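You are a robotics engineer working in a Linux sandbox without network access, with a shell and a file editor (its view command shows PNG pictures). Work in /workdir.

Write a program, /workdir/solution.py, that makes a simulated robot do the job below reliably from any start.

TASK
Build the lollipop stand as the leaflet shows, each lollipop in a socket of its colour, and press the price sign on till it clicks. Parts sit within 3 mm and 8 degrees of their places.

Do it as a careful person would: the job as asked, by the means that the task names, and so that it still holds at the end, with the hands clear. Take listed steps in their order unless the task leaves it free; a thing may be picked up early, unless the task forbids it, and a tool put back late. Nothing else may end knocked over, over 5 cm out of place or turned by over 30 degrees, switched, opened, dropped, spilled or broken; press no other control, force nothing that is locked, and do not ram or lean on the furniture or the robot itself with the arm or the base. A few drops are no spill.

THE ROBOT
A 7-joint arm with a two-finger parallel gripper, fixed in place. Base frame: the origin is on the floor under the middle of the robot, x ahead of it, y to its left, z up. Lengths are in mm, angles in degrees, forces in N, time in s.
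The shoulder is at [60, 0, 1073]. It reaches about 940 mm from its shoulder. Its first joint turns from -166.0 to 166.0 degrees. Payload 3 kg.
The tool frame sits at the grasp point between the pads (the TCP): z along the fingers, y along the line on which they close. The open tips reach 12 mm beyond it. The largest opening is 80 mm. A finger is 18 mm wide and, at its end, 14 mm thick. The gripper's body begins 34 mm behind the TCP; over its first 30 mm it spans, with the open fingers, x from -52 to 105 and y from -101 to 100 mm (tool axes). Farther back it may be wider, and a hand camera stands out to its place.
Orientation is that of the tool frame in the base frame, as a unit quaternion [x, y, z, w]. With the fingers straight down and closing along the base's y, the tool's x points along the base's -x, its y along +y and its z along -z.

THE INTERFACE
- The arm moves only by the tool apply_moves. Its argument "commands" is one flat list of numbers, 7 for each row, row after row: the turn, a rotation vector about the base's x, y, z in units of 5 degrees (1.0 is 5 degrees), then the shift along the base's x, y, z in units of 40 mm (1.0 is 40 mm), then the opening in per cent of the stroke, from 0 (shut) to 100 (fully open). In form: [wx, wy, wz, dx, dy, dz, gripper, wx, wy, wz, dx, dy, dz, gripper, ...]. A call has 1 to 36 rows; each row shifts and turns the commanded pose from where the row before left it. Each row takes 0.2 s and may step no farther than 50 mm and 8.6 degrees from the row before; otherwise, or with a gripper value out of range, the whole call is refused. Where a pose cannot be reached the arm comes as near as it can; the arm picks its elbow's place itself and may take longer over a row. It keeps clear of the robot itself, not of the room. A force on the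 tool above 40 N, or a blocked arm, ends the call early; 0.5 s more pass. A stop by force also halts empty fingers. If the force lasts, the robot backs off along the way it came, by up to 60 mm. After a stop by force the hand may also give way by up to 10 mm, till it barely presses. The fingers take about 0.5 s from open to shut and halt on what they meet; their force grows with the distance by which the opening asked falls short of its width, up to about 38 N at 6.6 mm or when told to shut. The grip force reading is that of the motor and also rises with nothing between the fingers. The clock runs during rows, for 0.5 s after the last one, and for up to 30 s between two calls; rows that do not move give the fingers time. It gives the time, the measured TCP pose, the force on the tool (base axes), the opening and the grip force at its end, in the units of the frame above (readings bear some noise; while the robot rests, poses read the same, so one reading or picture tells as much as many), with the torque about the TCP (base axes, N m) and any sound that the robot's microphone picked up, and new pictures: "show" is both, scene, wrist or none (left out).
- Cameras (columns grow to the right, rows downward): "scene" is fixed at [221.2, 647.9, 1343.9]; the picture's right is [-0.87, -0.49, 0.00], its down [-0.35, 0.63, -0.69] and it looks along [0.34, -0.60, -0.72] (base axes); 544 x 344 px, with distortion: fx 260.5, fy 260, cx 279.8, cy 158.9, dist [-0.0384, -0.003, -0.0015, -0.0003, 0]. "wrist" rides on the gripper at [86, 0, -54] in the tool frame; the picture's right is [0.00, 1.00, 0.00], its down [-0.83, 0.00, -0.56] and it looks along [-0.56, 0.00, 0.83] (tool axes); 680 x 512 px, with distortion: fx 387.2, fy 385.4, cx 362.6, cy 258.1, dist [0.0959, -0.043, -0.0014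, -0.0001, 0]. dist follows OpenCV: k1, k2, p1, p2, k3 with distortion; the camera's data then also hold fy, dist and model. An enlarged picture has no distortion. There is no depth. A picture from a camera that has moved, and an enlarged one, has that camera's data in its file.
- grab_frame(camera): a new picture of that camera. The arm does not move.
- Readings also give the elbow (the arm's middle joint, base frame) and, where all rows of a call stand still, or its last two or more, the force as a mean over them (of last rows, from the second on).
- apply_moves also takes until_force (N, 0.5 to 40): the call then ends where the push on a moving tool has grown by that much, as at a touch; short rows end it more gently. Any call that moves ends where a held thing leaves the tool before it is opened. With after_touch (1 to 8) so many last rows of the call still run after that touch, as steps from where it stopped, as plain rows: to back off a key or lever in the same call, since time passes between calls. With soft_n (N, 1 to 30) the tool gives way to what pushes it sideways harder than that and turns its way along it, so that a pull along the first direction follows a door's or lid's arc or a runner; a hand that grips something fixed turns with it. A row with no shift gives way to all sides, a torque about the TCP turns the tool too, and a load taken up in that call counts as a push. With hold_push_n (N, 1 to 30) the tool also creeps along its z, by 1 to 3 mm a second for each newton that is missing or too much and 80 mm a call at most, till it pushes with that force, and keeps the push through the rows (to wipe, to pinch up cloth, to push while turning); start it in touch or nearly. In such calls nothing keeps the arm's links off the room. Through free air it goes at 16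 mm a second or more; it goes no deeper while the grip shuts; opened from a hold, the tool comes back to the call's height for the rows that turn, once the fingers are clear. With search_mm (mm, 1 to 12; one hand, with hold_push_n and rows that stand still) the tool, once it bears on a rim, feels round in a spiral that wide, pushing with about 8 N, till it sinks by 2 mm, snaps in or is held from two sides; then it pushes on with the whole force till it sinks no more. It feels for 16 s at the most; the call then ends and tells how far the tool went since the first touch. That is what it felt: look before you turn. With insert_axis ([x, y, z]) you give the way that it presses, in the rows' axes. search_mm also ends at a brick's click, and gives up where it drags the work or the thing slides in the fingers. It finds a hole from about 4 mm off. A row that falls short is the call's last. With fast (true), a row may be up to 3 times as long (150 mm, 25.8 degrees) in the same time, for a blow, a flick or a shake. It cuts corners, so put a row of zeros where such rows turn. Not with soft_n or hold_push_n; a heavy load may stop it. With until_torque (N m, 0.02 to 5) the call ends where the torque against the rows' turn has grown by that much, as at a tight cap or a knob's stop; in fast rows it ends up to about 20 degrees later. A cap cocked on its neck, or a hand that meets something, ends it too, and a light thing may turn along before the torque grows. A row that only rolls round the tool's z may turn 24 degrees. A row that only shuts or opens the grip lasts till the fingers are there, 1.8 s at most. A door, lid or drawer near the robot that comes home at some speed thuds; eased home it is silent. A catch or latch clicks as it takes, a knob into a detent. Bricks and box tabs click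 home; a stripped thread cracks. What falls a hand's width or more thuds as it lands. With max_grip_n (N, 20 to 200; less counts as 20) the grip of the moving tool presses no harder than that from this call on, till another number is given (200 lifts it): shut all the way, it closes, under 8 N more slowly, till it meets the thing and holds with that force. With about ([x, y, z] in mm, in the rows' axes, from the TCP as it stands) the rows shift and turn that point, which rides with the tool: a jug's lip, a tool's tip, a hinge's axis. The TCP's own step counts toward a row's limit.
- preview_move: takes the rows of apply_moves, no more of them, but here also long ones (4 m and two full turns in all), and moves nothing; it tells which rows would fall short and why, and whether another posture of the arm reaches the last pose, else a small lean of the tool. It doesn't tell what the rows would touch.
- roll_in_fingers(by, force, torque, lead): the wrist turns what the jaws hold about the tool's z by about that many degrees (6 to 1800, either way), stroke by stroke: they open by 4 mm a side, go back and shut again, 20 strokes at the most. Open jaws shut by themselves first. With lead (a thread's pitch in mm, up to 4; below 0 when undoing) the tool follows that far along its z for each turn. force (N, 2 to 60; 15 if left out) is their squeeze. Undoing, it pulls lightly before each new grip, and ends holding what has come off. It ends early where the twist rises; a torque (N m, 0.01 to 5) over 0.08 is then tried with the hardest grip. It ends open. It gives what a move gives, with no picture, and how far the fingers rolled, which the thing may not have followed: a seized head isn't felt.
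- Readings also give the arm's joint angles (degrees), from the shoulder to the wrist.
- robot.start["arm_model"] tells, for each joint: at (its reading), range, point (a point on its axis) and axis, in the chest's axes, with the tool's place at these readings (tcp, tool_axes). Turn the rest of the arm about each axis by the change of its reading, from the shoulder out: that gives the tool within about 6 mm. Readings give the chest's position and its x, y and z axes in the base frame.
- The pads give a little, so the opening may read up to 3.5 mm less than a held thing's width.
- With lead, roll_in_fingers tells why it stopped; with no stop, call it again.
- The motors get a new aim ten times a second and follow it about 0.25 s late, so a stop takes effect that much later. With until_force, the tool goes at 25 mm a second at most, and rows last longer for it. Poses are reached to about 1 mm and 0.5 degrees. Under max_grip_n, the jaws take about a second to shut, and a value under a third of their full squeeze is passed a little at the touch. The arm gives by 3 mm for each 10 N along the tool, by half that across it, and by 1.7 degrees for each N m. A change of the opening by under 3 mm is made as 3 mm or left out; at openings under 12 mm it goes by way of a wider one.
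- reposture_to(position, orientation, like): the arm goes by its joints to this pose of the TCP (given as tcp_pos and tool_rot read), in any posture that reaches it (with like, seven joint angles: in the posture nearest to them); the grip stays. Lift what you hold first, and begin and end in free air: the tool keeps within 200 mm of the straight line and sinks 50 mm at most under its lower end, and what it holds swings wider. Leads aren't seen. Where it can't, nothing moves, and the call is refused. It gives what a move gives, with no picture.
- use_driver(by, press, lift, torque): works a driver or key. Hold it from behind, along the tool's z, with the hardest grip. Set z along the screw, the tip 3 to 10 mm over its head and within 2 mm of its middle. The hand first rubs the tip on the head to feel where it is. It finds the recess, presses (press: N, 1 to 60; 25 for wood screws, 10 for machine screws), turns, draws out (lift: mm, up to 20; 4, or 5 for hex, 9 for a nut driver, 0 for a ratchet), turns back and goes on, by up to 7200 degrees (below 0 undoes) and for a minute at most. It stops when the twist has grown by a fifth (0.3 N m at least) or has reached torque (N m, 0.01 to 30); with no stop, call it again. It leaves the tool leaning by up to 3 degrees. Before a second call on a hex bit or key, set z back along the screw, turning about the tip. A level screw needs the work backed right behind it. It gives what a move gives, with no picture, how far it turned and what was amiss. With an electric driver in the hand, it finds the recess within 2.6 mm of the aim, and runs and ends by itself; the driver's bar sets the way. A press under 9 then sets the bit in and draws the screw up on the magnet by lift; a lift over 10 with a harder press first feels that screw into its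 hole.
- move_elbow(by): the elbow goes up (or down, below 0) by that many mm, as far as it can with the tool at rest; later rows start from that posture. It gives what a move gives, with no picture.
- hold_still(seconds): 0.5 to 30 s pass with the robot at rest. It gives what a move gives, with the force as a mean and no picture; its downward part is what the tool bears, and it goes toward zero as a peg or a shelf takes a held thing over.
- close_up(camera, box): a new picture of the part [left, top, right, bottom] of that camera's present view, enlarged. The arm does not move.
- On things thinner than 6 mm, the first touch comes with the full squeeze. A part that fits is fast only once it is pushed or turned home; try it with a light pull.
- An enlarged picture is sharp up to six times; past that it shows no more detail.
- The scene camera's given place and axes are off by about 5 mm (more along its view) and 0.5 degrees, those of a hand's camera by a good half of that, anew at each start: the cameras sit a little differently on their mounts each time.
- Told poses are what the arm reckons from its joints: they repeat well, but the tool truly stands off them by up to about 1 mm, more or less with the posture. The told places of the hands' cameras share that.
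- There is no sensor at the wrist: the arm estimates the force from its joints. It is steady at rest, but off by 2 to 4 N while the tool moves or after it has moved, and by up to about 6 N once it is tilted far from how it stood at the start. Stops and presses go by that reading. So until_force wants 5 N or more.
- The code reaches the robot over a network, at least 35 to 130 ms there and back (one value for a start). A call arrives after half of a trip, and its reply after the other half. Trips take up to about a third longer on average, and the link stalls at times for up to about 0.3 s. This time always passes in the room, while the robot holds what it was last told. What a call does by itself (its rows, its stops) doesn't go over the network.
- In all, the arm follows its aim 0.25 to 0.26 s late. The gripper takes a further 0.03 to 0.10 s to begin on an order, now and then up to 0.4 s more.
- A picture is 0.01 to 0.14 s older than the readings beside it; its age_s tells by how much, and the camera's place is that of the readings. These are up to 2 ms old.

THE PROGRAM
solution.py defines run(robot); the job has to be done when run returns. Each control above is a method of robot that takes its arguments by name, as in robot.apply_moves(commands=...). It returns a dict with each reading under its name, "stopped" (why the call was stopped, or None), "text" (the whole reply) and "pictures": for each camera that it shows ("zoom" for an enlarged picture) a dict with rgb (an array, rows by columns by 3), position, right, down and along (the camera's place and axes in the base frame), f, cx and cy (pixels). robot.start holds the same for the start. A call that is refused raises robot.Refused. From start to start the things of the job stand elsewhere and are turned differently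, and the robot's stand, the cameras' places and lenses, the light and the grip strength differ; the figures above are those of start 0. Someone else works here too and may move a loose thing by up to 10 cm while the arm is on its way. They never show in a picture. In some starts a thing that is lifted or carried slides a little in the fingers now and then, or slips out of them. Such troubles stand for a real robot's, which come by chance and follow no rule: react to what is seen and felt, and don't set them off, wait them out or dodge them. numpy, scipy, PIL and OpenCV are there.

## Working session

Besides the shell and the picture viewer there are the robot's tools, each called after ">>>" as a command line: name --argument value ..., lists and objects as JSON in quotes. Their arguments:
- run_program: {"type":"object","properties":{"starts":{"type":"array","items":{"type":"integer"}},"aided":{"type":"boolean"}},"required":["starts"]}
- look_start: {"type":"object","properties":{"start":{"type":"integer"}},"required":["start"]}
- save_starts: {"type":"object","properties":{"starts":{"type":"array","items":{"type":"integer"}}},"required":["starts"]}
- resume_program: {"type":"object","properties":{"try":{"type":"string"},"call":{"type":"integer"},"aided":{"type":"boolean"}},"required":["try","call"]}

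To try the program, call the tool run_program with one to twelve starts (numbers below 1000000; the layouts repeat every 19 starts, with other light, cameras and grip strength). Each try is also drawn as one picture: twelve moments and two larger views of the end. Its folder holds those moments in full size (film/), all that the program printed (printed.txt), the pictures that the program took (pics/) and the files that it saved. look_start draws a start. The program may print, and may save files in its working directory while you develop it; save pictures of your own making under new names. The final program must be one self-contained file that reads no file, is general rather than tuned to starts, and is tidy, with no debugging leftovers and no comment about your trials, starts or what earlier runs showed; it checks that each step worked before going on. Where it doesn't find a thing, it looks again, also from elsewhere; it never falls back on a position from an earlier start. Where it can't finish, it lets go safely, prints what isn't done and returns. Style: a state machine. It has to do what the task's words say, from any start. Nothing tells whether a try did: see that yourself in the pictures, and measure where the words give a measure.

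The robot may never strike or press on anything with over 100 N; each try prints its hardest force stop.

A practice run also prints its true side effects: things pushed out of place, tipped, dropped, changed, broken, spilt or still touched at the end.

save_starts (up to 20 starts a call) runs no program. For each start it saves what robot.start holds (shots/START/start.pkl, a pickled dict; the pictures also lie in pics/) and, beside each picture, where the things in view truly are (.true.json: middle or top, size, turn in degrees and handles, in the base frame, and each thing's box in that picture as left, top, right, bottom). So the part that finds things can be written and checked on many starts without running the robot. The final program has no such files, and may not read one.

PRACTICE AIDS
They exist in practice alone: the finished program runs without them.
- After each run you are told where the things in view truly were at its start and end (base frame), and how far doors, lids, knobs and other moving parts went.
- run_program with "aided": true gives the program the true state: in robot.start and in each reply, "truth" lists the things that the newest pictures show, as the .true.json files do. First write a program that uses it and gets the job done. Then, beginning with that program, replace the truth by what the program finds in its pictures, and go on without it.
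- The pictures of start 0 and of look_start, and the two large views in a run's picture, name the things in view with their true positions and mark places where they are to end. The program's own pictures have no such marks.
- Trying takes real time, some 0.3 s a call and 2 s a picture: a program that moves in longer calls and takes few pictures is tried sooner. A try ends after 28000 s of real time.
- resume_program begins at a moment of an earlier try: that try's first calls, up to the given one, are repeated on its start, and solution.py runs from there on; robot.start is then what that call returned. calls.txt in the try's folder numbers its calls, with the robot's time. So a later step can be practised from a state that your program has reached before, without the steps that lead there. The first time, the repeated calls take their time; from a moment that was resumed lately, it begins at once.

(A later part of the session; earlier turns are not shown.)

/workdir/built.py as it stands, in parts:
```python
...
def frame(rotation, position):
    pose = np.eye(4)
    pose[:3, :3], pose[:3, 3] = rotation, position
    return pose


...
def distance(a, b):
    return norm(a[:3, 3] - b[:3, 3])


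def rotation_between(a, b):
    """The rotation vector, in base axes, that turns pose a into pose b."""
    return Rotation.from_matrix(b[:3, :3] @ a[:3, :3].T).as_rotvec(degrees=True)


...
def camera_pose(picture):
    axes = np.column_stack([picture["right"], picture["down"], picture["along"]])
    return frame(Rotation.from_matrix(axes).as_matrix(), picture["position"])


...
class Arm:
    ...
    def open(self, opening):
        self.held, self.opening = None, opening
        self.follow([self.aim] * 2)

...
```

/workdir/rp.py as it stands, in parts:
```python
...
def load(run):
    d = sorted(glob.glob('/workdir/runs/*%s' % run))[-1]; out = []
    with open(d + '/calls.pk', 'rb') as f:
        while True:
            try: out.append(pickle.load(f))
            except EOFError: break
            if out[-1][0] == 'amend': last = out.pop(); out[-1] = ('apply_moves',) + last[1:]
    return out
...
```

>>> run_program --starts '[55,56,57,58,59,60,61,62,63,64]'

```text
start 55: the program ran to its end; ended at 523 s after 381 calls; force stops 0; side effects: none; picture: runs/028_start55/film.png
truly, at the start (base frame, mm): lollipop stand foot middle [674.0, -4.0, 843.0], turned 62.0 degrees; large socket wheel middle [875.0, -168.0, 757.0], turned -58.0 degrees; square spacer middle [763.0, -90.0, 762.0], turned -112.0 degrees; small socket wheel middle [749.0, -289.0, 757.0], turned 96.0 degrees; strawberry lollipop middle [607.0, 182.0, 790.0], turned 128.0 degrees; apple lollipop middle [546.0, 71.0, 790.0], turned 128.0 degrees; strawberry lollipop middle [621.0, 259.0, 790.0], turned 128.0 degrees; apple lollipop middle [561.0, 147.0, 790.0], turned 128.0 degrees; strawberry lollipop middle [483.0, 152.0, 790.0], turned 128.0 degrees; apple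 lollipop middle [683.0, 177.0, 790.0], turned 128.0 degrees; strawberry lollipop middle [594.0, 108.0, 790.0], turned 128.0 degrees; apple lollipop middle [576.0, 225.0, 790.0], turned 128.0 degrees; mango lollipop middle [514.0, 112.0, 790.0], turned 128.0 degrees; mango lollipop middle [653.0, 218.0, 790.0], turned 128.0 degrees; mango lollipop middle [530.0, 188.0, 790.0], turned 128.0 degrees; mango lollipop middle [639.0, 141.0, 790.0], turned 128.0 degrees
truly, at the end (base frame, mm): lollipop stand foot middle [674.0, -4.0, 843.0], turned 62.0 degrees; large socket wheel middle [674.0, -4.0, 779.0], turned -28.0 degrees; small socket wheel middle [674.0, -4.0, 859.0], turned 154.0 degrees; strawberry lollipop middle [641.0, -69.0, 811.0], turned 158.0 degrees; apple lollipop middle [741.0, 15.0, 811.0], turned -155.0 degrees; strawberry lollipop middle [610.0, 30.0, 811.0], turned 51.0 degrees; apple lollipop middle [695.0, -71.0, 811.0], turned -155.0 degrees; strawberry lollipop middle [739.0, -39.0, 811.0], turned 141.0 degrees; apple lollipop middle [604.0, -25.0, 811.0], turned 82.0 degrees; strawberry lollipop middle [708.0, 61.0, 811.0], turned -109.0 degrees; apple lollipop middle [653.0, 67.0, 811.0], turned -155.0 degrees; mango lollipop middle [710.0, -21.0, 891.0], turned 51.0 degrees; mango lollipop middle [642.0, 12.0, 891.0], turned 54.0 degrees; mango lollipop middle [690.0, 32.0, 891.0], turned -6.0 degrees; mango lollipop middle [659.0, -39.0, 891.0], turned -128.0 degrees; price sign middle [674.0, -4.0, 968.0], turned 152.0 degrees
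The stand is built, and its sign has clicked.
setbacks 0 real 902 cpu 32

start 56: the program ran to its end; ended at 585 s after 420 calls; force stops 0; side effects: none; picture: runs/028_start56/film.png
truly, at the start (base frame, mm): lollipop stand foot middle [553.0, 514.0, 843.0], turned 170.0 degrees; large socket wheel middle [763.0, 537.0, 757.0], turned 90.0 degrees; square spacer middle [559.0, 671.0, 762.0], turned 99.0 degrees; small socket wheel middle [830.0, 321.0, 757.0], turned -176.0 degrees; strawberry lollipop middle [364.0, 649.0, 790.0], turned -177.0 degrees; apple lollipop middle [420.0, 534.0, 790.0], turned -177.0 degrees; strawberry lollipop middle [309.0, 704.0, 790.0], turned -177.0 degrees; apple lollipop middle [366.0, 591.0, 790.0], turned -177.0 degrees; strawberry lollipop middle [317.0, 531.0, 790.0], turned -177.0 degrees; apple lollipop middle [412.0, 708.0, 790.0], turned -177.0 degrees; strawberry lollipop middle [417.0, 595.0, 790.0], turned -177.0 degrees; apple lollipop middle [311.0, 648.0, 790.0], turned -177.0 degrees; mango lollipop middle [367.0, 532.0, 790.0], turned -177.0 degrees; mango lollipop middle [361.0, 707.0, 790.0], turned -177.0 degrees; mango lollipop middle [314.0, 589.0, 790.0], turned -177.0 degrees; mango lollipop middle [416.0, 651.0, 790.0], turned -177.0 degrees
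truly, at the end (base frame, mm): lollipop stand foot middle [552.0, 514.0, 843.0], turned 20.0 degrees; large socket wheel middle [552.0, 514.0, 779.0], turned 20.0 degrees; square spacer middle [552.0, 514.0, 819.0], turned 20.0 degrees; small socket wheel middle [552.0, 514.0, 859.0], turned -159.0 degrees; strawberry lollipop middle [484.0, 491.0, 811.0], turned 114.0 degrees; apple lollipop middle [616.0, 486.0, 811.0], turned 170.0 degrees; strawberry lollipop middle [527.0, 583.0, 811.0], turned -66.0 degrees; apple lollipop middle [487.0, 546.0, 811.0], turned -24.0 degrees; strawberry lollipop middle [619.0, 541.0, 811.0], turned 95.0 degrees; apple lollipop middle [520.0, 448.0, 811.0], turned -128.0 degrees; strawberry lollipop middle [577.0, 448.0, 811.0], turned 114.0 degrees; apple lollipop middle [582.0, 581.0, 811.0], turned -10.0 degrees; mango lollipop middle [587.0, 530.0, 891.0], turned 96.0 degrees; mango lollipop middle [517.0, 500.0, 891.0], turned 112.0 degrees; mango lollipop middle [567.0, 480.0, 891.0], turned 170.0 degrees; price sign middle [552.0, 514.0, 968.0], turned -161.0 degrees
Setback in PLACE: the small wheel has tipped on the pole's top
The stand is built, and its sign has clicked.
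setbacks 1 real 1064 cpu 45

start 57: the program ran to its end; ended at 558 s after 409 calls; force stops 0; side effects: none; picture: runs/028_start57/film.png
truly, at the start (base frame, mm): lollipop stand foot middle [685.0, 361.0, 843.0], turned 47.0 degrees; large socket wheel middle [862.0, 221.0, 757.0], turned 53.0 degrees; square spacer middle [532.0, 267.0, 762.0], turned -26.0 degrees; small socket wheel middle [749.0, 63.0, 757.0], turned -32.0 degrees; strawberry lollipop middle [472.0, 427.0, 790.0], turned 127.0 degrees; apple lollipop middle [408.0, 316.0, 790.0], turned 127.0 degrees; strawberry lollipop middle [487.0, 503.0, 790.0], turned 127.0 degrees; apple lollipop middle [425.0, 392.0, 790.0], turned 127.0 degrees; strawberry lollipop middle [348.0, 399.0, 790.0], turned 127.0 degrees; apple lollipop middle [548.0, 421.0, 790.0], turned 127.0 degrees; strawberry lollipop middle [457.0, 352.0, 790.0], turned 127.0 degrees; apple lollipop middle [441.0, 470.0, 790.0], turned 127.0 degrees; mango lollipop middle [377.0, 358.0, 790.0], turned 127.0 degrees; mango lollipop middle [518.0, 461.0, 790.0], turned 127.0 degrees; mango lollipop middle [394.0, 434.0, 790.0], turned 127.0 degrees; mango lollipop middle [503.0, 385.0, 790.0], turned 127.0 degrees
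truly, at the end (base frame, mm): lollipop stand foot middle [649.0, 323.0, 843.0], turned 47.0 degrees; large socket wheel middle [649.0, 323.0, 779.0], turned 137.0 degrees; square spacer middle [649.0, 323.0, 819.0], turned -44.0 degrees; small socket wheel middle [648.0, 323.0, 859.0], turned -43.0 degrees; strawberry lollipop middle [598.0, 374.0, 811.0], turned -127.0 degrees; apple lollipop middle [723.0, 324.0, 811.0], turned 167.0 degrees; strawberry lollipop middle [598.0, 272.0, 811.0], turned 66.0 degrees; strawberry lollipop middle [700.0, 376.0, 811.0], turned 124.0 degrees; apple lollipop middle [578.0, 322.0, 811.0], turned -174.0 degrees; strawberry lollipop middle [703.0, 273.0, 811.0], turned 156.0 degrees; apple lollipop middle [652.0, 252.0, 811.0], turned 114.0 degrees; mango lollipop middle [673.0, 353.0, 891.0], turned 124.0 degrees; mango lollipop middle [621.0, 297.0, 891.0], turned 92.0 degrees; mango lollipop middle [675.0, 299.0, 891.0], turned 144.0 degrees; mango lollipop middle [621.0, 349.0, 891.0], turned 113.0 degrees; price sign middle [649.0, 323.0, 968.0], turned -134.0 degrees
The stand is built, and its sign has clicked.
setbacks 0 real 969 cpu 37

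start 58: the program ran to its end; ended at 596 s after 420 calls; force stops 0; side effects: none; picture: runs/028_start58/film.png
truly, at the start (base frame, mm): lollipop stand foot middle [679.0, 372.0, 843.0], turned -73.0 degrees; large socket wheel middle [852.0, 195.0, 757.0], turned 143.0 degrees; square spacer middle [403.0, 261.0, 762.0], turned -40.0 degrees; small socket wheel middle [795.0, 18.0, 757.0], turned -2.0 degrees; strawberry lollipop middle [483.0, 440.0, 790.0], turned 153.0 degrees; apple lollipop middle [474.0, 313.0, 790.0], turned 153.0 degrees; strawberry lollipop middle [463.0, 515.0, 790.0], turned 153.0 degrees; apple lollipop middle [456.0, 388.0, 790.0], turned 153.0 degrees; strawberry lollipop middle [383.0, 360.0, 790.0], turned 153.0 degrees; apple lollipop middle [554.0, 467.0, 790.0], turned 153.0 degrees; strawberry lollipop middle [502.0, 366.0, 790.0], turned 153.0 degrees; apple lollipop middle [436.0, 466.0, 790.0], turned 153.0 degrees; mango lollipop middle [427.0, 337.0, 790.0], turned 153.0 degrees; mango lollipop middle [509.0, 491.0, 790.0], turned 153.0 degrees; mango lollipop middle [410.0, 412.0, 790.0], turned 153.0 degrees; mango lollipop middle [529.0, 416.0, 790.0], turned 153.0 degrees
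truly, at the end (base frame, mm): lollipop stand foot middle [635.0, 347.0, 843.0], turned -74.0 degrees; large socket wheel middle [635.0, 347.0, 779.0], turned -163.0 degrees; square spacer middle [635.0, 346.0, 819.0], turned 16.0 degrees; small socket wheel middle [635.0, 347.0, 859.0], turned 15.0 degrees; strawberry lollipop middle [658.0, 278.0, 811.0], turned 108.0 degrees; strawberry lollipop middle [568.0, 326.0, 811.0], turned 20.0 degrees; apple lollipop middle [700.0, 313.0, 811.0], turned -114.0 degrees; strawberry lollipop middle [706.0, 368.0, 811.0], turned 109.0 degrees; apple lollipop middle [603.0, 285.0, 811.0], turned 77.0 degrees; strawberry lollipop middle [617.0, 417.0, 811.0], turned 80.0 degrees; apple lollipop middle [574.0, 382.0, 811.0], turned 93.0 degrees; mango lollipop middle [672.0, 358.0, 891.0], turned 120.0 degrees; mango lollipop middle [598.0, 337.0, 891.0], turned 76.0 degrees; mango lollipop middle [647.0, 311.0, 891.0], turned -117.0 degrees; price sign middle [635.0, 347.0, 968.0], turned -163.0 degrees; lollipop block middle [468.0, 415.0, 752.0], turned -27.0 degrees
Setback in PICK: the foot or a neighbour isn't where it was
The stand is built, and its sign has clicked.
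setbacks 1 real 1035 cpu 37

start 59: the program ran to its end; ended at 542 s after 396 calls; force stops 0; side effects: none; picture: runs/028_start59/film.png
truly, at the start (base frame, mm): lollipop stand foot middle [630.0, 333.0, 843.0], turned -5.0 degrees; large socket wheel middle [841.0, 165.0, 757.0], turned -130.0 degrees; square spacer middle [718.0, 243.0, 762.0], turned 177.0 degrees; small socket wheel middle [725.0, -27.0, 757.0], turned 129.0 degrees; strawberry lollipop middle [522.0, 514.0, 790.0], turned 139.0 degrees; apple lollipop middle [484.0, 393.0, 790.0], turned 139.0 degrees; strawberry lollipop middle [521.0, 592.0, 790.0], turned 139.0 degrees; apple lollipop middle [484.0, 470.0, 790.0], turned 139.0 degrees; strawberry lollipop middle [407.0, 461.0, 790.0], turned 139.0 degrees; apple lollipop middle [598.0, 524.0, 790.0], turned 139.0 degrees; strawberry lollipop middle [524.0, 438.0, 790.0], turned 139.0 degrees; apple lollipop middle [483.0, 550.0, 790.0], turned 139.0 degrees; mango lollipop middle [444.0, 427.0, 790.0], turned 139.0 degrees; mango lollipop middle [560.0, 557.0, 790.0], turned 139.0 degrees; mango lollipop middle [445.0, 504.0, 790.0], turned 139.0 degrees; mango lollipop middle [562.0, 480.0, 790.0], turned 139.0 degrees
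truly, at the end (base frame, mm): lollipop stand foot middle [630.0, 333.0, 843.0], turned -5.0 degrees; large socket wheel middle [630.0, 333.0, 779.0], turned -95.0 degrees; small socket wheel middle [630.0, 333.0, 859.0], turned 175.0 degrees; strawberry lollipop middle [625.0, 262.0, 811.0], turned 86.0 degrees; apple lollipop middle [686.0, 381.0, 811.0], turned 115.0 degrees; strawberry lollipop middle [559.0, 341.0, 811.0], turned 11.0 degrees; apple lollipop middle [677.0, 278.0, 811.0], turned 132.0 degrees; strawberry lollipop middle [703.0, 325.0, 811.0], turned 179.0 degrees; apple lollipop middle [574.0, 285.0, 811.0], turned 56.0 degrees; strawberry lollipop middle [635.0, 406.0, 811.0], turned -90.0 degrees; apple lollipop middle [585.0, 389.0, 811.0], turned -136.0 degrees; mango lollipop middle [670.0, 330.0, 891.0], turned 89.0 degrees; mango lollipop middle [590.0, 336.0, 891.0], turned 101.0 degrees; mango lollipop middle [635.0, 373.0, 891.0], turned 160.0 degrees; mango lollipop middle [628.0, 294.0, 891.0], turned 147.0 degrees; price sign middle [630.0, 333.0, 968.0], turned 176.0 degrees
The stand is built, and its sign has clicked.
setbacks 0 real 953 cpu 37

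start 60: the program ran to its end; ended at 605 s after 412 calls; force stops 0; side effects: none; picture: runs/028_start60/film.png
truly, at the start (base frame, mm): lollipop stand foot middle [631.0, 313.0, 843.0], turned 53.0 degrees; large socket wheel middle [709.0, 132.0, 757.0], turned 51.0 degrees; square spacer middle [504.0, 284.0, 762.0], turned 129.0 degrees; small socket wheel middle [770.0, -72.0, 757.0], turned 15.0 degrees; strawberry lollipop middle [498.0, 443.0, 790.0], turned 138.0 degrees; apple lollipop middle [456.0, 323.0, 790.0], turned 138.0 degrees; strawberry lollipop middle [498.0, 521.0, 790.0], turned 138.0 degrees; apple lollipop middle [458.0, 400.0, 790.0], turned 138.0 degrees; strawberry lollipop middle [381.0, 392.0, 790.0], turned 138.0 degrees; apple lollipop middle [573.0, 451.0, 790.0], turned 138.0 degrees; strawberry lollipop middle [497.0, 367.0, 790.0], turned 138.0 degrees; apple lollipop middle [459.0, 480.0, 790.0], turned 138.0 degrees; mango lollipop middle [417.0, 358.0, 790.0], turned 138.0 degrees; mango lollipop middle [536.0, 485.0, 790.0], turned 138.0 degrees; mango lollipop middle [420.0, 435.0, 790.0], turned 138.0 degrees; mango lollipop middle [536.0, 408.0, 790.0], turned 138.0 degrees
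truly, at the end (base frame, mm): lollipop stand foot middle [631.0, 313.0, 843.0], turned 53.0 degrees; large socket wheel middle [631.0, 313.0, 779.0], turned 52.0 degrees; small socket wheel middle [631.0, 313.0, 859.0], turned 143.0 degrees; strawberry lollipop middle [574.0, 359.0, 811.0], turned 53.0 degrees; apple lollipop middle [704.0, 321.0, 811.0], turned 52.0 degrees; strawberry lollipop middle [588.0, 256.0, 811.0], turned 38.0 degrees; apple lollipop middle [623.0, 385.0, 811.0], turned -171.0 degrees; strawberry lollipop middle [677.0, 370.0, 811.0], turned 147.0 degrees; apple lollipop middle [557.0, 305.0, 811.0], turned 82.0 degrees; strawberry lollipop middle [689.0, 269.0, 811.0], turned -124.0 degrees; apple lollipop middle [638.0, 242.0, 811.0], turned 99.0 degrees; mango lollipop middle [609.0, 284.0, 891.0], turned 114.0 degrees; mango lollipop middle [663.0, 290.0, 891.0], turned -154.0 degrees; mango lollipop middle [602.0, 336.0, 891.0], turned 26.0 degrees; price sign middle [631.0, 313.0, 968.0], turned 143.0 degrees; leaflet middle [854.0, 436.0, 873.0], turned -42.0 degrees
The stand is built, and its sign has clicked.
setbacks 0 real 1057 cpu 38

start 61: the program ran to its end; ended at 550 s after 389 calls; force stops 0; side effects: none; picture: runs/028_start61/film.png
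truly, at the start (base frame, mm): lollipop stand foot middle [441.0, 345.0, 843.0], turned 58.0 degrees; large socket wheel middle [617.0, 460.0, 757.0], turned 84.0 degrees; square spacer middle [322.0, 400.0, 762.0], turned 70.0 degrees; small socket wheel middle [724.0, 251.0, 757.0], turned 10.0 degrees; strawberry lollipop middle [267.0, 680.0, 790.0], turned 146.0 degrees; apple lollipop middle [243.0, 554.0, 790.0], turned 146.0 degrees; strawberry lollipop middle [256.0, 756.0, 790.0], turned 146.0 degrees; apple lollipop middle [234.0, 631.0, 790.0], turned 146.0 degrees; strawberry lollipop middle [159.0, 612.0, 790.0], turned 146.0 degrees; apple lollipop middle [340.0, 698.0, 790.0], turned 146.0 degrees; strawberry lollipop middle [277.0, 604.0, 790.0], turned 146.0 degrees; apple lollipop middle [223.0, 710.0, 790.0], turned 146.0 degrees; mango lollipop middle [200.0, 583.0, 790.0], turned 146.0 degrees; mango lollipop middle [299.0, 727.0, 790.0], turned 146.0 degrees; mango lollipop middle [191.0, 660.0, 790.0], turned 146.0 degrees; mango lollipop middle [310.0, 650.0, 790.0], turned 146.0 degrees
truly, at the end (base frame, mm): lollipop stand foot middle [441.0, 345.0, 843.0], turned 58.0 degrees; large socket wheel middle [441.0, 345.0, 779.0], turned 59.0 degrees; square spacer middle [441.0, 345.0, 819.0], turned -31.0 degrees; small socket wheel middle [441.0, 345.0, 859.0], turned 148.0 degrees; strawberry lollipop middle [380.0, 382.0, 811.0], turned 144.0 degrees; apple lollipop middle [513.0, 361.0, 811.0], turned -177.0 degrees; strawberry lollipop middle [403.0, 283.0, 811.0], turned 128.0 degrees; apple lollipop middle [423.0, 416.0, 811.0], turned -177.0 degrees; strawberry lollipop middle [479.0, 408.0, 811.0], turned 144.0 degrees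; apple lollipop middle [372.0, 329.0, 811.0], turned 97.0 degrees; strawberry lollipop middle [505.0, 307.0, 811.0], turned 163.0 degrees; apple lollipop middle [460.0, 274.0, 811.0], turned 117.0 degrees; mango lollipop middle [463.0, 378.0, 891.0], turned 132.0 degrees; mango lollipop middle [419.0, 312.0, 891.0], turned 96.0 degrees; mango lollipop middle [475.0, 327.0, 891.0], turned 160.0 degrees; mango lollipop middle [410.0, 366.0, 891.0], turned 37.0 degrees
Setback in PICK: the yellow lollipop slipped out of the fingers
The stand is built, and its sign has clicked.
setbacks 1 real 960 cpu 39

start 62: the program ran to its end; ended at 614 s after 422 calls; force stops 0; side effects: none; picture: runs/028_start62/film.png
truly, at the start (base frame, mm): lollipop stand foot middle [727.0, 307.0, 843.0], turned 122.0 degrees; large socket wheel middle [902.0, 83.0, 757.0], turned -57.0 degrees; square spacer middle [721.0, 24.0, 762.0], turned 41.0 degrees; small socket wheel middle [842.0, -113.0, 757.0], turned 167.0 degrees; strawberry lollipop middle [567.0, 395.0, 790.0], turned 141.0 degrees; apple lollipop middle [533.0, 272.0, 790.0], turned 141.0 degrees; strawberry lollipop middle [563.0, 472.0, 790.0], turned 141.0 degrees; apple lollipop middle [531.0, 349.0, 790.0], turned 141.0 degrees; strawberry lollipop middle [454.0, 337.0, 790.0], turned 141.0 degrees; apple lollipop middle [642.0, 407.0, 790.0], turned 141.0 degrees; strawberry lollipop middle [571.0, 319.0, 790.0], turned 141.0 degrees; apple lollipop middle [527.0, 429.0, 790.0], turned 141.0 degrees; mango lollipop middle [492.0, 305.0, 790.0], turned 141.0 degrees; mango lollipop middle [603.0, 440.0, 790.0], turned 141.0 degrees; mango lollipop middle [490.0, 382.0, 790.0],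 turned 141.0 degrees; mango lollipop middle [608.0, 362.0, 790.0], turned 141.0 degrees
truly, at the end (base frame, mm): lollipop stand foot middle [685.0, 264.0, 843.0], turned 122.0 degrees; large socket wheel middle [685.0, 264.0, 779.0], turned 32.0 degrees; small socket wheel middle [685.0, 263.0, 859.0], turned -58.0 degrees; strawberry lollipop middle [648.0, 326.0, 811.0], turned -142.0 degrees; apple lollipop middle [757.0, 246.0, 811.0], turned 152.0 degrees; strawberry lollipop middle [623.0, 224.0, 811.0], turned 97.0 degrees; apple lollipop middle [703.0, 335.0, 811.0], turned -95.0 degrees; strawberry lollipop middle [748.0, 301.0, 811.0], turned 107.0 degrees; apple lollipop middle [616.0, 282.0, 811.0], turned -116.0 degrees; strawberry lollipop middle [723.0, 205.0, 811.0], turned -163.0 degrees; apple lollipop middle [670.0, 192.0, 811.0], turned 95.0 degrees; mango lollipop middle [719.0, 284.0, 891.0], turned 158.0 degrees; mango lollipop middle [667.0, 295.0, 891.0], turned 48.0 degrees; mango lollipop middle [707.0, 231.0, 891.0], turned -172.0 degrees; mango lollipop middle [653.0, 243.0, 891.0], turned -144.0 degrees; price sign middle [685.0, 264.0, 968.0], turned -148.0 degrees
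Setback in PICK: the large wheel slipped out of the fingers
The stand is built, and its sign has clicked.
setbacks 1 real 1072 cpu 38

start 63: the program ran to its end; ended at 606 s after 431 calls; force stops 0; side effects: none; picture: runs/028_start63/film.png
truly, at the start (base frame, mm): lollipop stand foot middle [357.0, 641.0, 843.0], turned 85.0 degrees; large socket wheel middle [591.0, 697.0, 757.0], turned -30.0 degrees; square spacer middle [339.0, 782.0, 762.0], turned 156.0 degrees; small socket wheel middle [757.0, 522.0, 757.0], turned 171.0 degrees; strawberry lollipop middle [194.0, 668.0, 790.0], turned 179.0 degrees; apple lollipop middle [243.0, 550.0, 790.0], turned 179.0 degrees; strawberry lollipop middle [143.0, 726.0, 790.0], turned 179.0 degrees; apple lollipop middle [193.0, 609.0, 790.0], turned 179.0 degrees; strawberry lollipop middle [141.0, 552.0, 790.0], turned 179.0 degrees; apple lollipop middle [245.0, 724.0, 790.0], turned 179.0 degrees; strawberry lollipop middle [244.0, 611.0, 790.0], turned 179.0 degrees; apple lollipop middle [141.0, 670.0, 790.0], turned 179.0 degrees; mango lollipop middle [191.0, 551.0, 790.0], turned 179.0 degrees; mango lollipop middle [195.0, 725.0, 790.0], turned 179.0 degrees; mango lollipop middle [141.0, 610.0, 790.0], turned 179.0 degrees; mango lollipop middle [246.0, 667.0, 790.0], turned 179.0 degrees
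truly, at the end (base frame, mm): lollipop stand foot middle [384.0, 589.0, 843.0], turned 86.0 degrees; large socket wheel middle [384.0, 589.0, 779.0], turned 85.0 degrees; small socket wheel middle [384.0, 589.0, 859.0], turned 176.0 degrees; strawberry lollipop middle [314.0, 596.0, 811.0], turned -95.0 degrees; apple lollipop middle [441.0, 636.0, 811.0], turned 127.0 degrees; strawberry lollipop middle [379.0, 518.0, 811.0], turned 85.0 degrees; apple lollipop middle [339.0, 645.0, 811.0], turned -142.0 degrees; strawberry lollipop middle [390.0, 662.0, 811.0], turned 174.0 degrees; apple lollipop middle [328.0, 542.0, 811.0], turned 112.0 degrees; strawberry lollipop middle [457.0, 584.0, 811.0], turned -96.0 degrees; apple lollipop middle [432.0, 535.0, 811.0], turned 129.0 degrees; mango lollipop middle [389.0, 628.0, 891.0], turned 161.0 degrees; mango lollipop middle [382.0, 552.0, 891.0], turned 158.0 degrees; mango lollipop middle [424.0, 585.0, 891.0], turned -112.0 degrees; mango lollipop middle [347.0, 593.0, 891.0], turned 174.0 degrees; price sign middle [384.0, 589.0, 968.0], turned 175.0 degrees
The stand is built, and its sign has clicked.
setbacks 0 real 1055 cpu 37

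start 64: the program ran to its end; ended at 597 s after 425 calls; force stops 0; side effects: none; picture: runs/028_start64/film.png
truly, at the start (base frame, mm): lollipop stand foot middle [393.0, 705.0, 843.0], turned 14.0 degrees; large socket wheel middle [593.0, 672.0, 757.0], turned -8.0 degrees; square spacer middle [500.0, 514.0, 762.0], turned 84.0 degrees; small socket wheel middle [721.0, 484.0, 757.0], turned 2.0 degrees; strawberry lollipop middle [147.0, 618.0, 790.0], turned -174.0 degrees; apple lollipop middle [209.0, 507.0, 790.0], turned -174.0 degrees; strawberry lollipop middle [90.0, 671.0, 790.0], turned -174.0 degrees; apple lollipop middle [153.0, 560.0, 790.0], turned -174.0 degrees; strawberry lollipop middle [107.0, 498.0, 790.0], turned -174.0 degrees; apple lollipop middle [192.0, 680.0, 790.0], turned -174.0 degrees; strawberry lollipop middle [204.0, 567.0, 790.0], turned -174.0 degrees; apple lollipop middle [95.0, 615.0, 790.0], turned -174.0 degrees; mango lollipop middle [157.0, 502.0, 790.0], turned -174.0 degrees; mango lollipop middle [142.0, 676.0, 790.0], turned -174.0 degrees; mango lollipop middle [101.0, 556.0, 790.0], turned -174.0 degrees; mango lollipop middle [199.0, 624.0, 790.0], turned -174.0 degrees
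truly, at the end (base frame, mm): lollipop stand foot middle [323.0, 624.0, 843.0], turned 14.0 degrees; large socket wheel middle [323.0, 624.0, 779.0], turned 13.0 degrees; square spacer middle [324.0, 624.0, 819.0], turned 105.0 degrees; small socket wheel middle [323.0, 625.0, 859.0], turned 14.0 degrees; strawberry lollipop middle [340.0, 556.0, 811.0], turned 110.0 degrees; apple lollipop middle [359.0, 687.0, 811.0], turned -108.0 degrees; strawberry lollipop middle [251.0, 608.0, 811.0], turned 63.0 degrees; apple lollipop middle [260.0, 663.0, 811.0], turned -24.0 degrees; strawberry lollipop middle [305.0, 694.0, 811.0], turned -66.0 degrees; apple lollipop middle [287.0, 562.0, 811.0], turned 122.0 degrees; strawberry lollipop middle [391.0, 641.0, 811.0], turned -67.0 degrees; apple lollipop middle [385.0, 588.0, 811.0], turned 155.0 degrees; mango lollipop middle [315.0, 663.0, 891.0], turned 150.0 degrees; mango lollipop middle [287.0, 617.0, 891.0], turned 119.0 degrees; mango lollipop middle [360.0, 635.0, 891.0], turned -131.0 degrees; mango lollipop middle [331.0, 587.0, 891.0], turned -70.0 degrees
Setback in PICK: the large wheel slipped out of the fingers
The stand is built, and its sign has clicked.
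setbacks 1 real 1047 cpu 37
```

View /workdir/runs/028_start64/film.png

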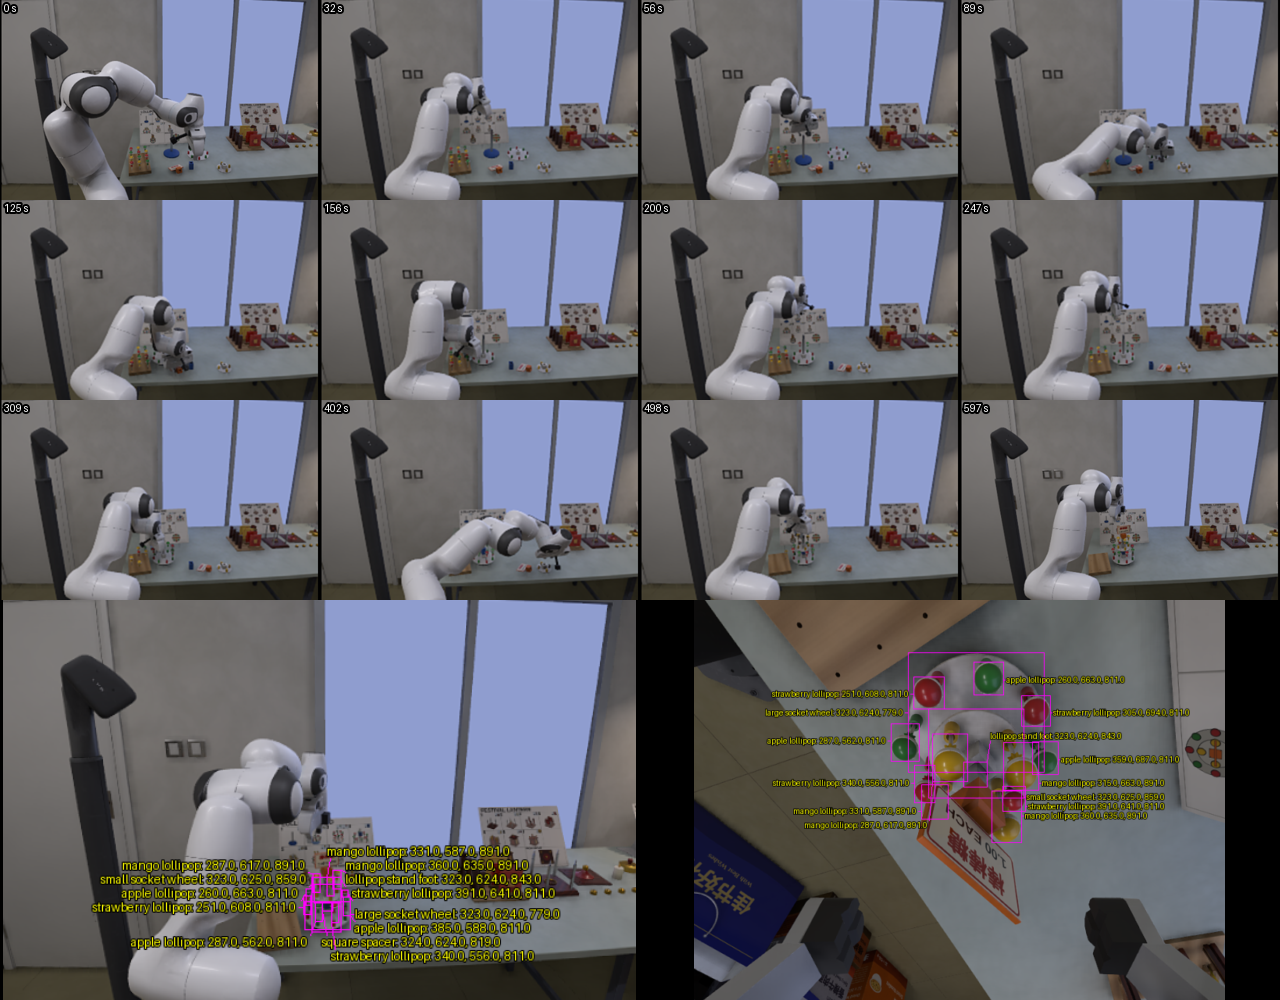

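```bash
cd /workdir && python3 lg.py 028_start55 028_start56 028_start57 028_start58 028_start59 028_start60 028_start61 028_start62 028_start63 028_start64 | cut -c1-210
```

```text
##### /workdir/runs/028_start55
#375 INSPECT     seated green lollipop s0.36 n11 at 740.1 14.0 842.7 d -3.0 -2.1 -0.1 0.0 -0.0 0.0
##### /workdir/runs/028_start56
#49 ('spacer', 'cost 9.1', 'table')
#213 ('foot', 'cost 0.7', 'table')
#287 PLACE ('small wheel', 'cost 7.6', 'slot') !! Setback the small wheel has tipped on the pole's top
#385 ('price sign', 'cost 10.5', 'slot')
#420 INSPECT     seated red lollipop s0.86 n32 at 617.8 543.6 841.3 d -1.9 5.2 -0.1 -0.0 0.0 0.0
#420 INSPECT     seated yellow lollipop s0.73 n27 at 586.1 532.8 921.6 d -1.8 5.5 0.1 -0.0 -0.0 -0.0
##### /workdir/runs/028_start57
#24 ('foot', 'cost 0.1', 'table')
#50 CARRY     refresh red lollipop s0.89 n33 at 457.3 356.2 820.1 d -0.7 4.5 0.2 0.0 0.0 -0.0
#50 CARRY     refresh green lollipop s0.90 n29 at 424.9 393.6 820.3 d -0.3 4.1 0.0 -0.0 -0.0 0.1
#60 ('price sign', 'cost 4.3', 'table')
#109 CARRY     refresh green lollipop s0.88 n22 at 421.4 392.0 819.4 d -4.4 0.1 0.2 -0.0 -0.0 -0.0
#130 CARRY     refresh green lollipop s0.84 n24 at 438.6 473.8 818.7 d -4.9 0.9 0.1 -0.0 -0.0 -0.0
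#292 PICK     refresh large wheel s0.83 n108 at 647.4 321.6 761.9 d -3.4 -4.4 -0.7 -0.0 -0.1 0.1
##### /workdir/runs/028_start58
#24 ('foot', 'cost 0.3', 'table')
#28 PICK     refresh foot s0.07 n210 at 679.1 372.8 739.9 d -1.2 0.7 -0.0 0.0 -0.0 0.3
#28 PICK ('foot', 'cost 0.3', 'table') !! Setback the foot or a neighbour isn't where it was
#32 STUDY     refit foot s0.08 n171 at 675.4 364.3 739.9 d -4.8 -7.9 0.0 0.0 -0.0 -0.5
#36 ('foot', 'cost 1.3', 'table')
#72 ('price sign', 'cost 2.1', 'table')
#93 PICK     refresh red lollipop s0.96 n21 at 461.8 509.6 822.5 d -1.9 -4.1 -0.5 -0.0 0.0 -0.0
#344 PICK     refresh price sign s0.76 n154 at 639.3 81.9 761.9 d 2.3 -4.1 0.2 0.0 -0.1 0.5
##### /workdir/runs/028_start59
#45 ('spacer', 'cost 2.2', 'table')
#390 INSPECT     seated green lollipop s0.17 n13 at 684.7 382.9 843.1 d -0.1 2.5 0.0 -0.0 -0.0 -0.0
##### /workdir/runs/028_start60
#45 ('spacer', 'cost 3.4', 'table')
#62 ('price sign', 'cost 3.2', 'table')
#410 INSPECT     seated red lollipop s0.86 n36 at 591.3 255.9 840.5 d 5.7 -0.2 -0.3 0.0 0.0 0.0
##### /workdir/runs/028_start61
PICK ('yellow lollipop', 'cost 2.1', 'slot')  #265 apply 4 t=377.1 197.8 582.1 851.8 F -0.1 0.2 0.1 w 0.0 q 76 27 1 117 -0 36 -14 stopped in row 4: the held thing left the tool; the commanded pose is now the me
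#265 PICK ('yellow lollipop', 'cost 2.1', 'slot') !! Setback the yellow lollipop slipped out of the fingers
#267 SEARCH
#389 INSPECT     seated red lollipop s0.93 n37 at 507.4 306.9 842.2 d 5.2 -0.3 -0.3 -0.0 0.0 0.0
##### /workdir/runs/028_start62
#24 ('foot', 'cost 0.4', 'table')
PICK ('large wheel', 'cost 2.7', 'slot')  #48 apply 4 t=73.9 841.9 43.8 791.3 F 1.9 -1.9 0.2 w 0.0 q -1 56 5 80 17 26 -46 stopped in row 4: the held thing left the tool; the commanded pose is now the measured o
#48 PICK ('large wheel', 'cost 2.7', 'slot') !! Setback the large wheel slipped out of the fingers
#50 SEARCH
#75 ('price sign', 'cost 5.9', 'table')
#271 CARRY     refresh price sign s0.81 n210 at 779.7 148.9 758.2 d -1.1 -4.6 0.0 -0.0 0.0 1.5
##### /workdir/runs/028_start63
#47 ('spacer', 'cost 7.2', 'table')
#64 ('price sign', 'cost 6.6', 'table')
#81 ('foot', 'cost 0.1', 'table')
#286 ('small wheel', 'cost 9.2', 'slot')
##### /workdir/runs/028_start64
#24 ('foot', 'cost 0.6', 'table')
PICK ('large wheel', 'cost 3.0', 'slot')  #47 apply 4 t=70.5 536.2 628.2 792.7 F 0.3 -0.5 1.0 w 0.0 q 53 59 0 71 -6 38 21 stopped in row 4: the held thing left the tool; the commanded pose is now the measured o
#47 PICK ('large wheel', 'cost 3.0', 'slot') !! Setback the large wheel slipped out of the fingers
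#49 SEARCH
#74 ('price sign', 'cost 4.3', 'table')
#421 INSPECT     seated green lollipop s0.16 n12 at 360.4 688.2 842.2 d -1.3 3.4 0.2 -0.0 -0.0 0.0
```

```bash
cd /workdir && for d in runs/0*; do if [ -f $d/log.txt ] && ! grep -q "DROP\|flip" $d/log.txt; then grep -H "left the tool" $d/log.txt | cut -c1-120 | sed 's/log.txt://' ; grep -h "slipped out" $d/log.txt | head -3; fi; done; for r in $(ls runs | cut -c1-3 | sort -u); do echo -n "$r:$(ls -d runs/${r}_* | wc -l)/$(grep -l ODDS runs/${r}_*/solution.py 2>/dev/null | wc -l) "; done
```

```text
runs/018_start22/ #195 apply 7 t=288.3 715.5 64.2 915.5 F 0.4 0.9 -1.0 w 0.0 q 3 26 2 110 12 36 -51 stopped in r
!! Setback the large wheel slipped out of the fingers
runs/019_start34/ #48 apply 7 t=74.7 591.0 430.3 915.1 F -0.2 0.1 0.5 w 0.0 q 43 32 -2 98 -14 48 84 stopped in r
runs/019_start34/ #395 apply 7 t=549.8 503.3 337.0 802.0 F -0.6 1.0 -2.2 w 0.0 q 42 37 1 106 -26 62 -28 stopped 
!! Setback the large wheel slipped out of the fingers
!! Setback the price sign slipped out of the fingers
runs/019_start38/ #382 apply 4 t=517.7 640.5 130.3 793.1 F 0.8 -0.1 -0.9 w 0.0 q 7 45 1 92 18 70 25 stopped in r
!! Setback the price sign slipped out of the fingers
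runs/019_start39/ #73 apply 23 t=110.0 652.6 94.1 784.8 F 0.5 -1.0 2.0 w 0.0 q 8 35 0 115 -1 30 -26 stopped in r
!! Setback the price sign slipped out of the fingers
runs/022_start48/ #54 apply 7 t=81.7 576.3 291.2 917.6 F -1.1 -0.2 -0.5 w 0.0 q 29 19 1 117 -1 44 -41 stopped in
runs/022_start48/ #258 apply 7 t=347.8 712.9 186.5 926.3 F 0.2 -1.6 -2.8 w 0.0 q 7 28 5 106 45 40 -99 stopped in
!! Setback the price sign slipped out of the fingers
!! Setback the small wheel slipped out of the fingers
runs/022_start50/ #34 repos 0 t=48.5 357.8 593.2 1077.7 F -2.0 0.9 0.2 w 0.0 q 61 15 0 101 9 55 -46 the held thi
!! Setback the large wheel slipped out of the fingers
runs/028_start61/ #265 apply 4 t=377.1 197.8 582.1 851.8 F -0.1 0.2 0.1 w 0.0 q 76 27 1 117 -0 36 -14 stopped in
!! Setback the yellow lollipop slipped out of the fingers
runs/028_start62/ #48 apply 4 t=73.9 841.9 43.8 791.3 F 1.9 -1.9 0.2 w 0.0 q -1 56 5 80 17 26 -46 stopped in row
!! Setback the large wheel slipped out of the fingers
runs/028_start64/ #47 apply 4 t=70.5 536.2 628.2 792.7 F 0.3 -0.5 1.0 w 0.0 q 53 59 0 71 -6 38 21 stopped in row
!! Setback the large wheel slipped out of the fingers
002:1/0 003:1/0 004:1/0 005:1/0 006:1/0 007:1/0 008:1/0 009:1/0 010:1/0 011:1/0 012:1/0 013:9/0 014:9/0 015:1/0 016:4/0 017:8/0 018:3/0 019:10/0 020:6/6 021:1/0 022:10/0 023:8/8 024:8/8 025:1/1 026:1/1 027:4/4 028:10/0 
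```

```bash
cd /workdir && grep -B12 -A3 "left the tool" runs/022_start48/log.txt | cut -c1-200; echo; grep -B8 -A3 "slipped" runs/022_start50/log.txt | head -30| cut -c1-200;  echo; grep -B6 -A2 "slipped" runs/028_start62/log.txt | head -30| cut -c1-200
```

```text
== PICK cpu 13 ('price sign', 'cost 4.4', 'table')
 #46 repos 0 t=70.5 574.6 290.0 1069.9 F 1.0 -0.3 -2.0 w 33.8 q 29 8 0 109 -0 64 -42  
 #47 grab_frame
    refresh large wheel s0.78 n225 at 591.3 445.7 761.2 d -0.2 -0.4 -0.1 0.1 -0.0 0.1
 #48 apply 6 t=72.6 575.6 289.6 855.5 F 0.7 -0.9 -1.5 w 50.0 q 28 26 1 118 -1 37 -42  
 #49 grab_frame
    refresh large wheel s0.89 n283 at 591.3 446.4 763.0 d 0.0 0.7 1.7 -0.1 -0.0 -0.0
    refit price sign s0.88 n312 at 569.8 272.0 762.9 d -0.0 -0.0 0.1 -0.1 -0.0 0.0
 #50 apply 1 t=73.6 576.5 290.8 854.6 F 1.9 -1.8 -1.5 w 50.0 q 28 26 1 118 -2 37 -41  
 #51 apply 19 t=78.0 576.1 290.8 765.6 F 0.0 -0.6 -0.8 w 50.0 q 30 37 -0 116 -1 28 -41  
 #52 apply 2 t=79.1 575.9 290.8 765.6 F -0.1 -0.6 -1.0 w 32.0 q 30 37 -0 116 -1 28 -41  
 #53 apply 4 t=80.5 575.8 290.8 795.7 F 1.2 -0.9 -1.5 w 32.0 q 29 33 0 117 -1 30 -41  
 #54 apply 7 t=81.7 576.3 291.2 917.6 F -1.1 -0.2 -0.5 w 0.0 q 29 19 1 117 -1 44 -41 stopped in row 4: the held thing left the tool; the commanded pose is now the measured one 
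!! Setback the price sign slipped out of the fingers
== RECOVER cpu 14 
 #55 apply 2 t=82.8 576.4 291.3 917.8 F -1.3 -0.1 -0.3 w 12.1 q 29 19 1 117 -1 44 -41  
--
== PICK cpu 27 ('small wheel', 'cost 7.4', 'slot')
 #249 repos 0 t=334.0 657.8 200.0 1069.3 F 1.6 0.2 -0.9 w 46.2 q 18 14 0 100 0 66 -0  
 #250 grab_frame
 #251 repos 0 t=337.0 713.8 185.2 1069.9 F 0.0 -0.2 -0.3 w 46.2 q 6 17 4 101 37 54 -87  
 #252 apply 6 t=338.7 713.6 185.7 855.5 F -0.2 -0.5 -2.0 w 34.2 q 6 36 7 104 49 36 -105  
 #253 grab_frame
    refresh large wheel s0.85 n224 at 591.2 445.5 762.5 d 0.3 -0.8 0.7 -0.2 0.1 -0.0
    refit small wheel s0.78 n348 at 722.1 223.1 740.4 d -0.0 -0.1 0.0 0.0 -0.0 -0.0
 #254 apply 1 t=339.7 713.2 185.6 855.4 F 0.0 -0.3 -1.9 w 34.2 q 6 36 6 104 49 36 -105  
 #255 apply 19 t=344.1 713.2 186.0 764.3 F 0.9 0.5 -0.7 w 34.2 q 6 47 8 100 53 30 -112  
 #256 apply 2 t=345.2 713.1 185.8 764.0 F 0.7 0.5 -1.1 w 13.6 q 6 47 8 100 53 30 -112  
 #257 apply 4 t=346.6 713.1 185.7 793.5 F 1.2 -2.1 -2.9 w 13.6 q 6 43 8 102 52 32 -110  
 #258 apply 7 t=347.8 712.9 186.5 926.3 F 0.2 -1.6 -2.8 w 0.0 q 7 28 5 106 45 40 -99 stopped in row 4: the held thing left the tool; the commanded pose is now the measured one thud
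!! Setback the small wheel slipped out of the fingers
== RECOVER cpu 27 
 #259 apply 2 t=349.0 713.1 186.5 926.3 F 0.3 -1.8 -2.7 w 12.1 q 7 28 5 106 45 40 -99  thud

    refit large wheel s0.86 n524 at 505.3 652.9 739.9 d -0.0 0.0 -0.0 -0.0 0.0 0.0
 #29 apply 1 t=38.0 512.4 581.5 856.1 F 1.3 0.9 -1.2 w 33.8 q 49 44 2 88 11 40 -54  
 #30 apply 19 t=42.4 512.7 581.3 763.3 F 0.3 -1.3 0.8 w 33.8 q 50 54 2 84 12 34 -56  
 #31 apply 2 t=43.5 512.7 581.2 763.0 F 0.0 -0.7 1.0 w 14.0 q 50 54 2 84 12 34 -56  
 #32 apply 4 t=44.9 512.8 581.1 793.0 F 0.3 -0.9 -2.9 w 14.0 q 50 51 2 86 12 36 -55  
 #33 apply 7 t=46.9 512.5 581.0 1071.0 F 0.6 0.4 -2.7 w 14.0 q 50 30 0 79 10 63 -50  
== CARRY cpu 12 
 #34 repos 0 t=48.5 357.8 593.2 1077.7 F -2.0 0.9 0.2 w 0.0 q 61 15 0 101 9 55 -46 the held thing left the tool; the commanded pose is now the measured one thud
!! Setback the large wheel slipped out of the fingers
== RECOVER cpu 12 
 #35 apply 2 t=49.7 363.1 591.7 1075.3 F 0.4 -0.2 -0.1 w 12.0 q 61 15 0 100 9 55 -46  
 #36 apply 1 t=50.4 363.0 591.7 1075.3 F 0.5 -0.3 -0.3 w 12.0 q 61 15 0 100 9 55 -46  

 #44 grab_frame
    refit large wheel s0.91 n507 at 901.9 82.6 739.4 d -0.0 -0.0 0.0 -0.0 0.0 -0.0
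 #45 apply 1 t=66.6 841.8 44.0 854.7 F 2.5 -0.4 1.1 w 33.0 q -0 49 4 82 17 30 -45  
 #46 apply 19 t=71.0 841.8 44.2 761.4 F 3.6 0.8 0.7 w 33.0 q -1 60 5 77 17 25 -47  
 #47 apply 2 t=72.2 841.8 44.3 761.4 F 4.0 0.7 0.5 w 14.1 q -1 60 5 77 17 25 -47  
 #48 apply 4 t=73.9 841.9 43.8 791.3 F 1.9 -1.9 0.2 w 0.0 q -1 56 5 80 17 26 -46 stopped in row 4: the held thing left the tool; the commanded pose is now the measured one 
!! Setback the large wheel slipped out of the fingers
== RECOVER cpu 14 
 #49 apply 2 t=75.1 841.8 43.8 791.4 F 2.0 -1.9 0.4 w 12.0 q -1 56 5 80 17 26 -46  
```

```bash
cd /workdir && python3 - <<'EOF'
import pickle,glob,numpy as np
import built as m
out=[]
for f in sorted(glob.glob('runs/0[12]*/calls.pk')):
    try: o=pickle.load(open(f,'rb'))[2]
    except Exception: continue
    T=m.frame(m.Rotation.from_quat(o['tool_rot']).as_matrix(),o['tcp_pos'])
    M=m.inv(T)@m.camera_pose(o['pictures']['wrist'])
    out.append([m.distance(M,m.NOMINAL_MOUNT),m.norm(m.rotation_between(M,m.NOMINAL_MOUNT)),*o['chest position'],*o['tcp_pos']])
out=np.array(out); print(len(out)); print(out.min(0).round(2)); print(out.max(0).round(2))
EOF
cp built.py solution.py; grep -n -i "start\b\|trial\|debug\|earlier\|print(" solution.py | head -40
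```

```text
262:TRIALS = np.vstack([np.zeros(6), np.random.default_rng(0).normal(size=(2000, 6))])
410:def vote(evidence, slopes, trials):
411:    """The trial offset that lays the most edge samples on edges of the picture."""
413:    columns = np.clip(np.rint(trials @ (slopes.T / evidence.step)), STEPS[0], STEPS[-1]) - STEPS[0]
415:    return trials[np.argmax(support - 0.002 * np.square(TRIALS).sum(1))]
450:            offset += vote(evidence, slopes, TRIALS * spread * share)
1087:    def __init__(self, start):
1088:        model, chest = start["arm_model"], np.array(start["chest position"])
1176:def between(start, end, count):
1178:    spin = rotation_between(start, end)
1179:    return [frame(twist(np.r_[0, 0, 0, share * spin])[:3, :3] @ start[:3, :3],
1180:                  (start + share * (end - start))[:3, 3]) for share in np.linspace(0, 1, count)]
1284:        scene, trial = self.scene, self.scene.twin()
1285:        del trial.things[scene.things.index(thing)]
1286:        room, later = Room(trial), Room(trial.foresee(kind))
1288:        merit = (2 * np.minimum(trial.gaps(spots) - kind.shape.radius, 25)
1366:            trial = self.scene.twin()
1367:            trial.move(trial.one(FOOT), site)
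1368:            room = Room(trial, trial.things[self.scene.things.index(thing)])
1454:        start = self.kinematics.forward(joints[None])[0][0]
1456:                             for ends in ([start], [goal], [start, goal])]
1476:        self.kinematics = Kinematics(robot.start)
1481:        self.note(robot.start, None)
1617:            print(f"Setback in {state.name}: {setback}")
1621:            print(f"Can't go on: {impasse}")
1689:        start = scene.one(FOOT).pose[:3, 3] if scene.last_loss is None else scene.last_loss
1690:        corners = thinned(scene.grid(40), -norm(scene.grid(40) - start, axis=1), 190)
1691:        stations = [(start, (-45, 45)), (start, (-90, 0, 90))] + [(c, (-45, 45)) for c in corners]
1794:            start = (arm.aim - push)[2, 3]
1795:            arm.lower(push, np.linspace(start, -22, 34)[1:], force)
2023:            print(f"Not done: {count} x {name} is still to be mounted.")
2025:            print("Not done: the price sign is still to be pressed on.")
2027:            print("The stand is built, and its sign has clicked.")Traceback (most recent call last):
  File "<stdin>", line 8, in <module>
KeyError: 'wrist'
```

```bash
cd /workdir && python3 - <<'EOF'
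import pickle,glob,numpy as np
import built as m
out=[]
for f in sorted(glob.glob('runs/0[12]*/calls.pk')):
    try: o=pickle.load(open(f,'rb'))[2]; o['pictures']['wrist']
    except Exception: continue
    T=m.frame(m.Rotation.from_quat(o['tool_rot']).as_matrix(),o['tcp_pos'])
    M=m.inv(T)@m.camera_pose(o['pictures']['wrist'])
    out.append([m.distance(M,m.NOMINAL_MOUNT),m.norm(m.rotation_between(M,m.NOMINAL_MOUNT)),*o['chest position'],*o['tcp_pos']])
np.set_printoptions(suppress=True)
out=np.array(out); print(len(out)); print(out.min(0).round(2)); print(out.max(0).round(2))
EOF
```

```text
51
[   0.06    0.04   -0.2    -0.2  1072.8  -116.8  -249.7   999.8 ]
[   0.98    0.18    0.2     0.3  1073.3   520.9   518.5  1105.9 ]
```

```bash
cd /workdir && python3 - <<'EOF'
import pickle,glob,numpy as np
import built as m, rp
np.set_printoptions(suppress=True,precision=2,linewidth=150)
for r in range(55,63):
    c=rp.load('028_start%d'%r); out=[]; T=None
    for nm,kw,o in c:
        if 'tcp_pos' in o: T=m.frame(m.Rotation.from_quat(o['tool_rot']).as_matrix(),o['tcp_pos'])
        if 'wrist' in (o.get('pictures') or {}):
            D=m.inv(T)@m.camera_pose(o['pictures']['wrist'])@m.inv(m.NOMINAL_MOUNT)
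            out.append(np.r_[D[:3,3],m.rotation_between(np.eye(4),D)])
    out=np.array(out); print(r,out[0],'mean',out[1:].mean(0),'sd',out[1:].std(0))
EOF
```

```text
55 [-0.3   0.24  0.02  0.02  0.06 -0.08] mean [ 0.02  0.1   0.04 -0.01 -0.01 -0.08] sd [0.21 0.2  0.27 0.08 0.06 0.08]
56 [ 0.11  0.23 -0.07  0.01 -0.04  0.04] mean [ 0.    0.08  0.02 -0.02 -0.02 -0.01] sd [0.19 0.19 0.25 0.06 0.07 0.05]
57 [-0.19 -0.08 -0.15  0.01 -0.06 -0.03] mean [ 0.01 -0.05  0.08  0.03 -0.01  0.04] sd [0.17 0.18 0.16 0.05 0.05 0.05]
58 [-0.1  -0.11  0.23  0.05 -0.05 -0.06] mean [ 0.   -0.03  0.1   0.06 -0.   -0.02] sd [0.19 0.22 0.31 0.05 0.08 0.08]
59 [-0.06 -0.01 -0.12  0.08 -0.01 -0.09] mean [ 0.04  0.17  0.08 -0.01 -0.02 -0.08] sd [0.18 0.19 0.22 0.06 0.05 0.06]
60 [ 0.03  0.13 -0.03  0.04 -0.02 -0.09] mean [ 0.04  0.14  0.03 -0.02 -0.02 -0.09] sd [0.19 0.21 0.3  0.06 0.05 0.06]
61 [ 0.1   0.33 -0.28  0.02 -0.06 -0.01] mean [ 0.03  0.09  0.14  0.03 -0.   -0.05] sd [0.21 0.25 0.31 0.06 0.06 0.08]
62 [ 0.01  0.03 -0.17  0.04 -0.16 -0.02] mean [-0.02  0.07 -0.01  0.05 -0.06 -0.04] sd [0.23 0.24 0.27 0.08 0.09 0.08]
```

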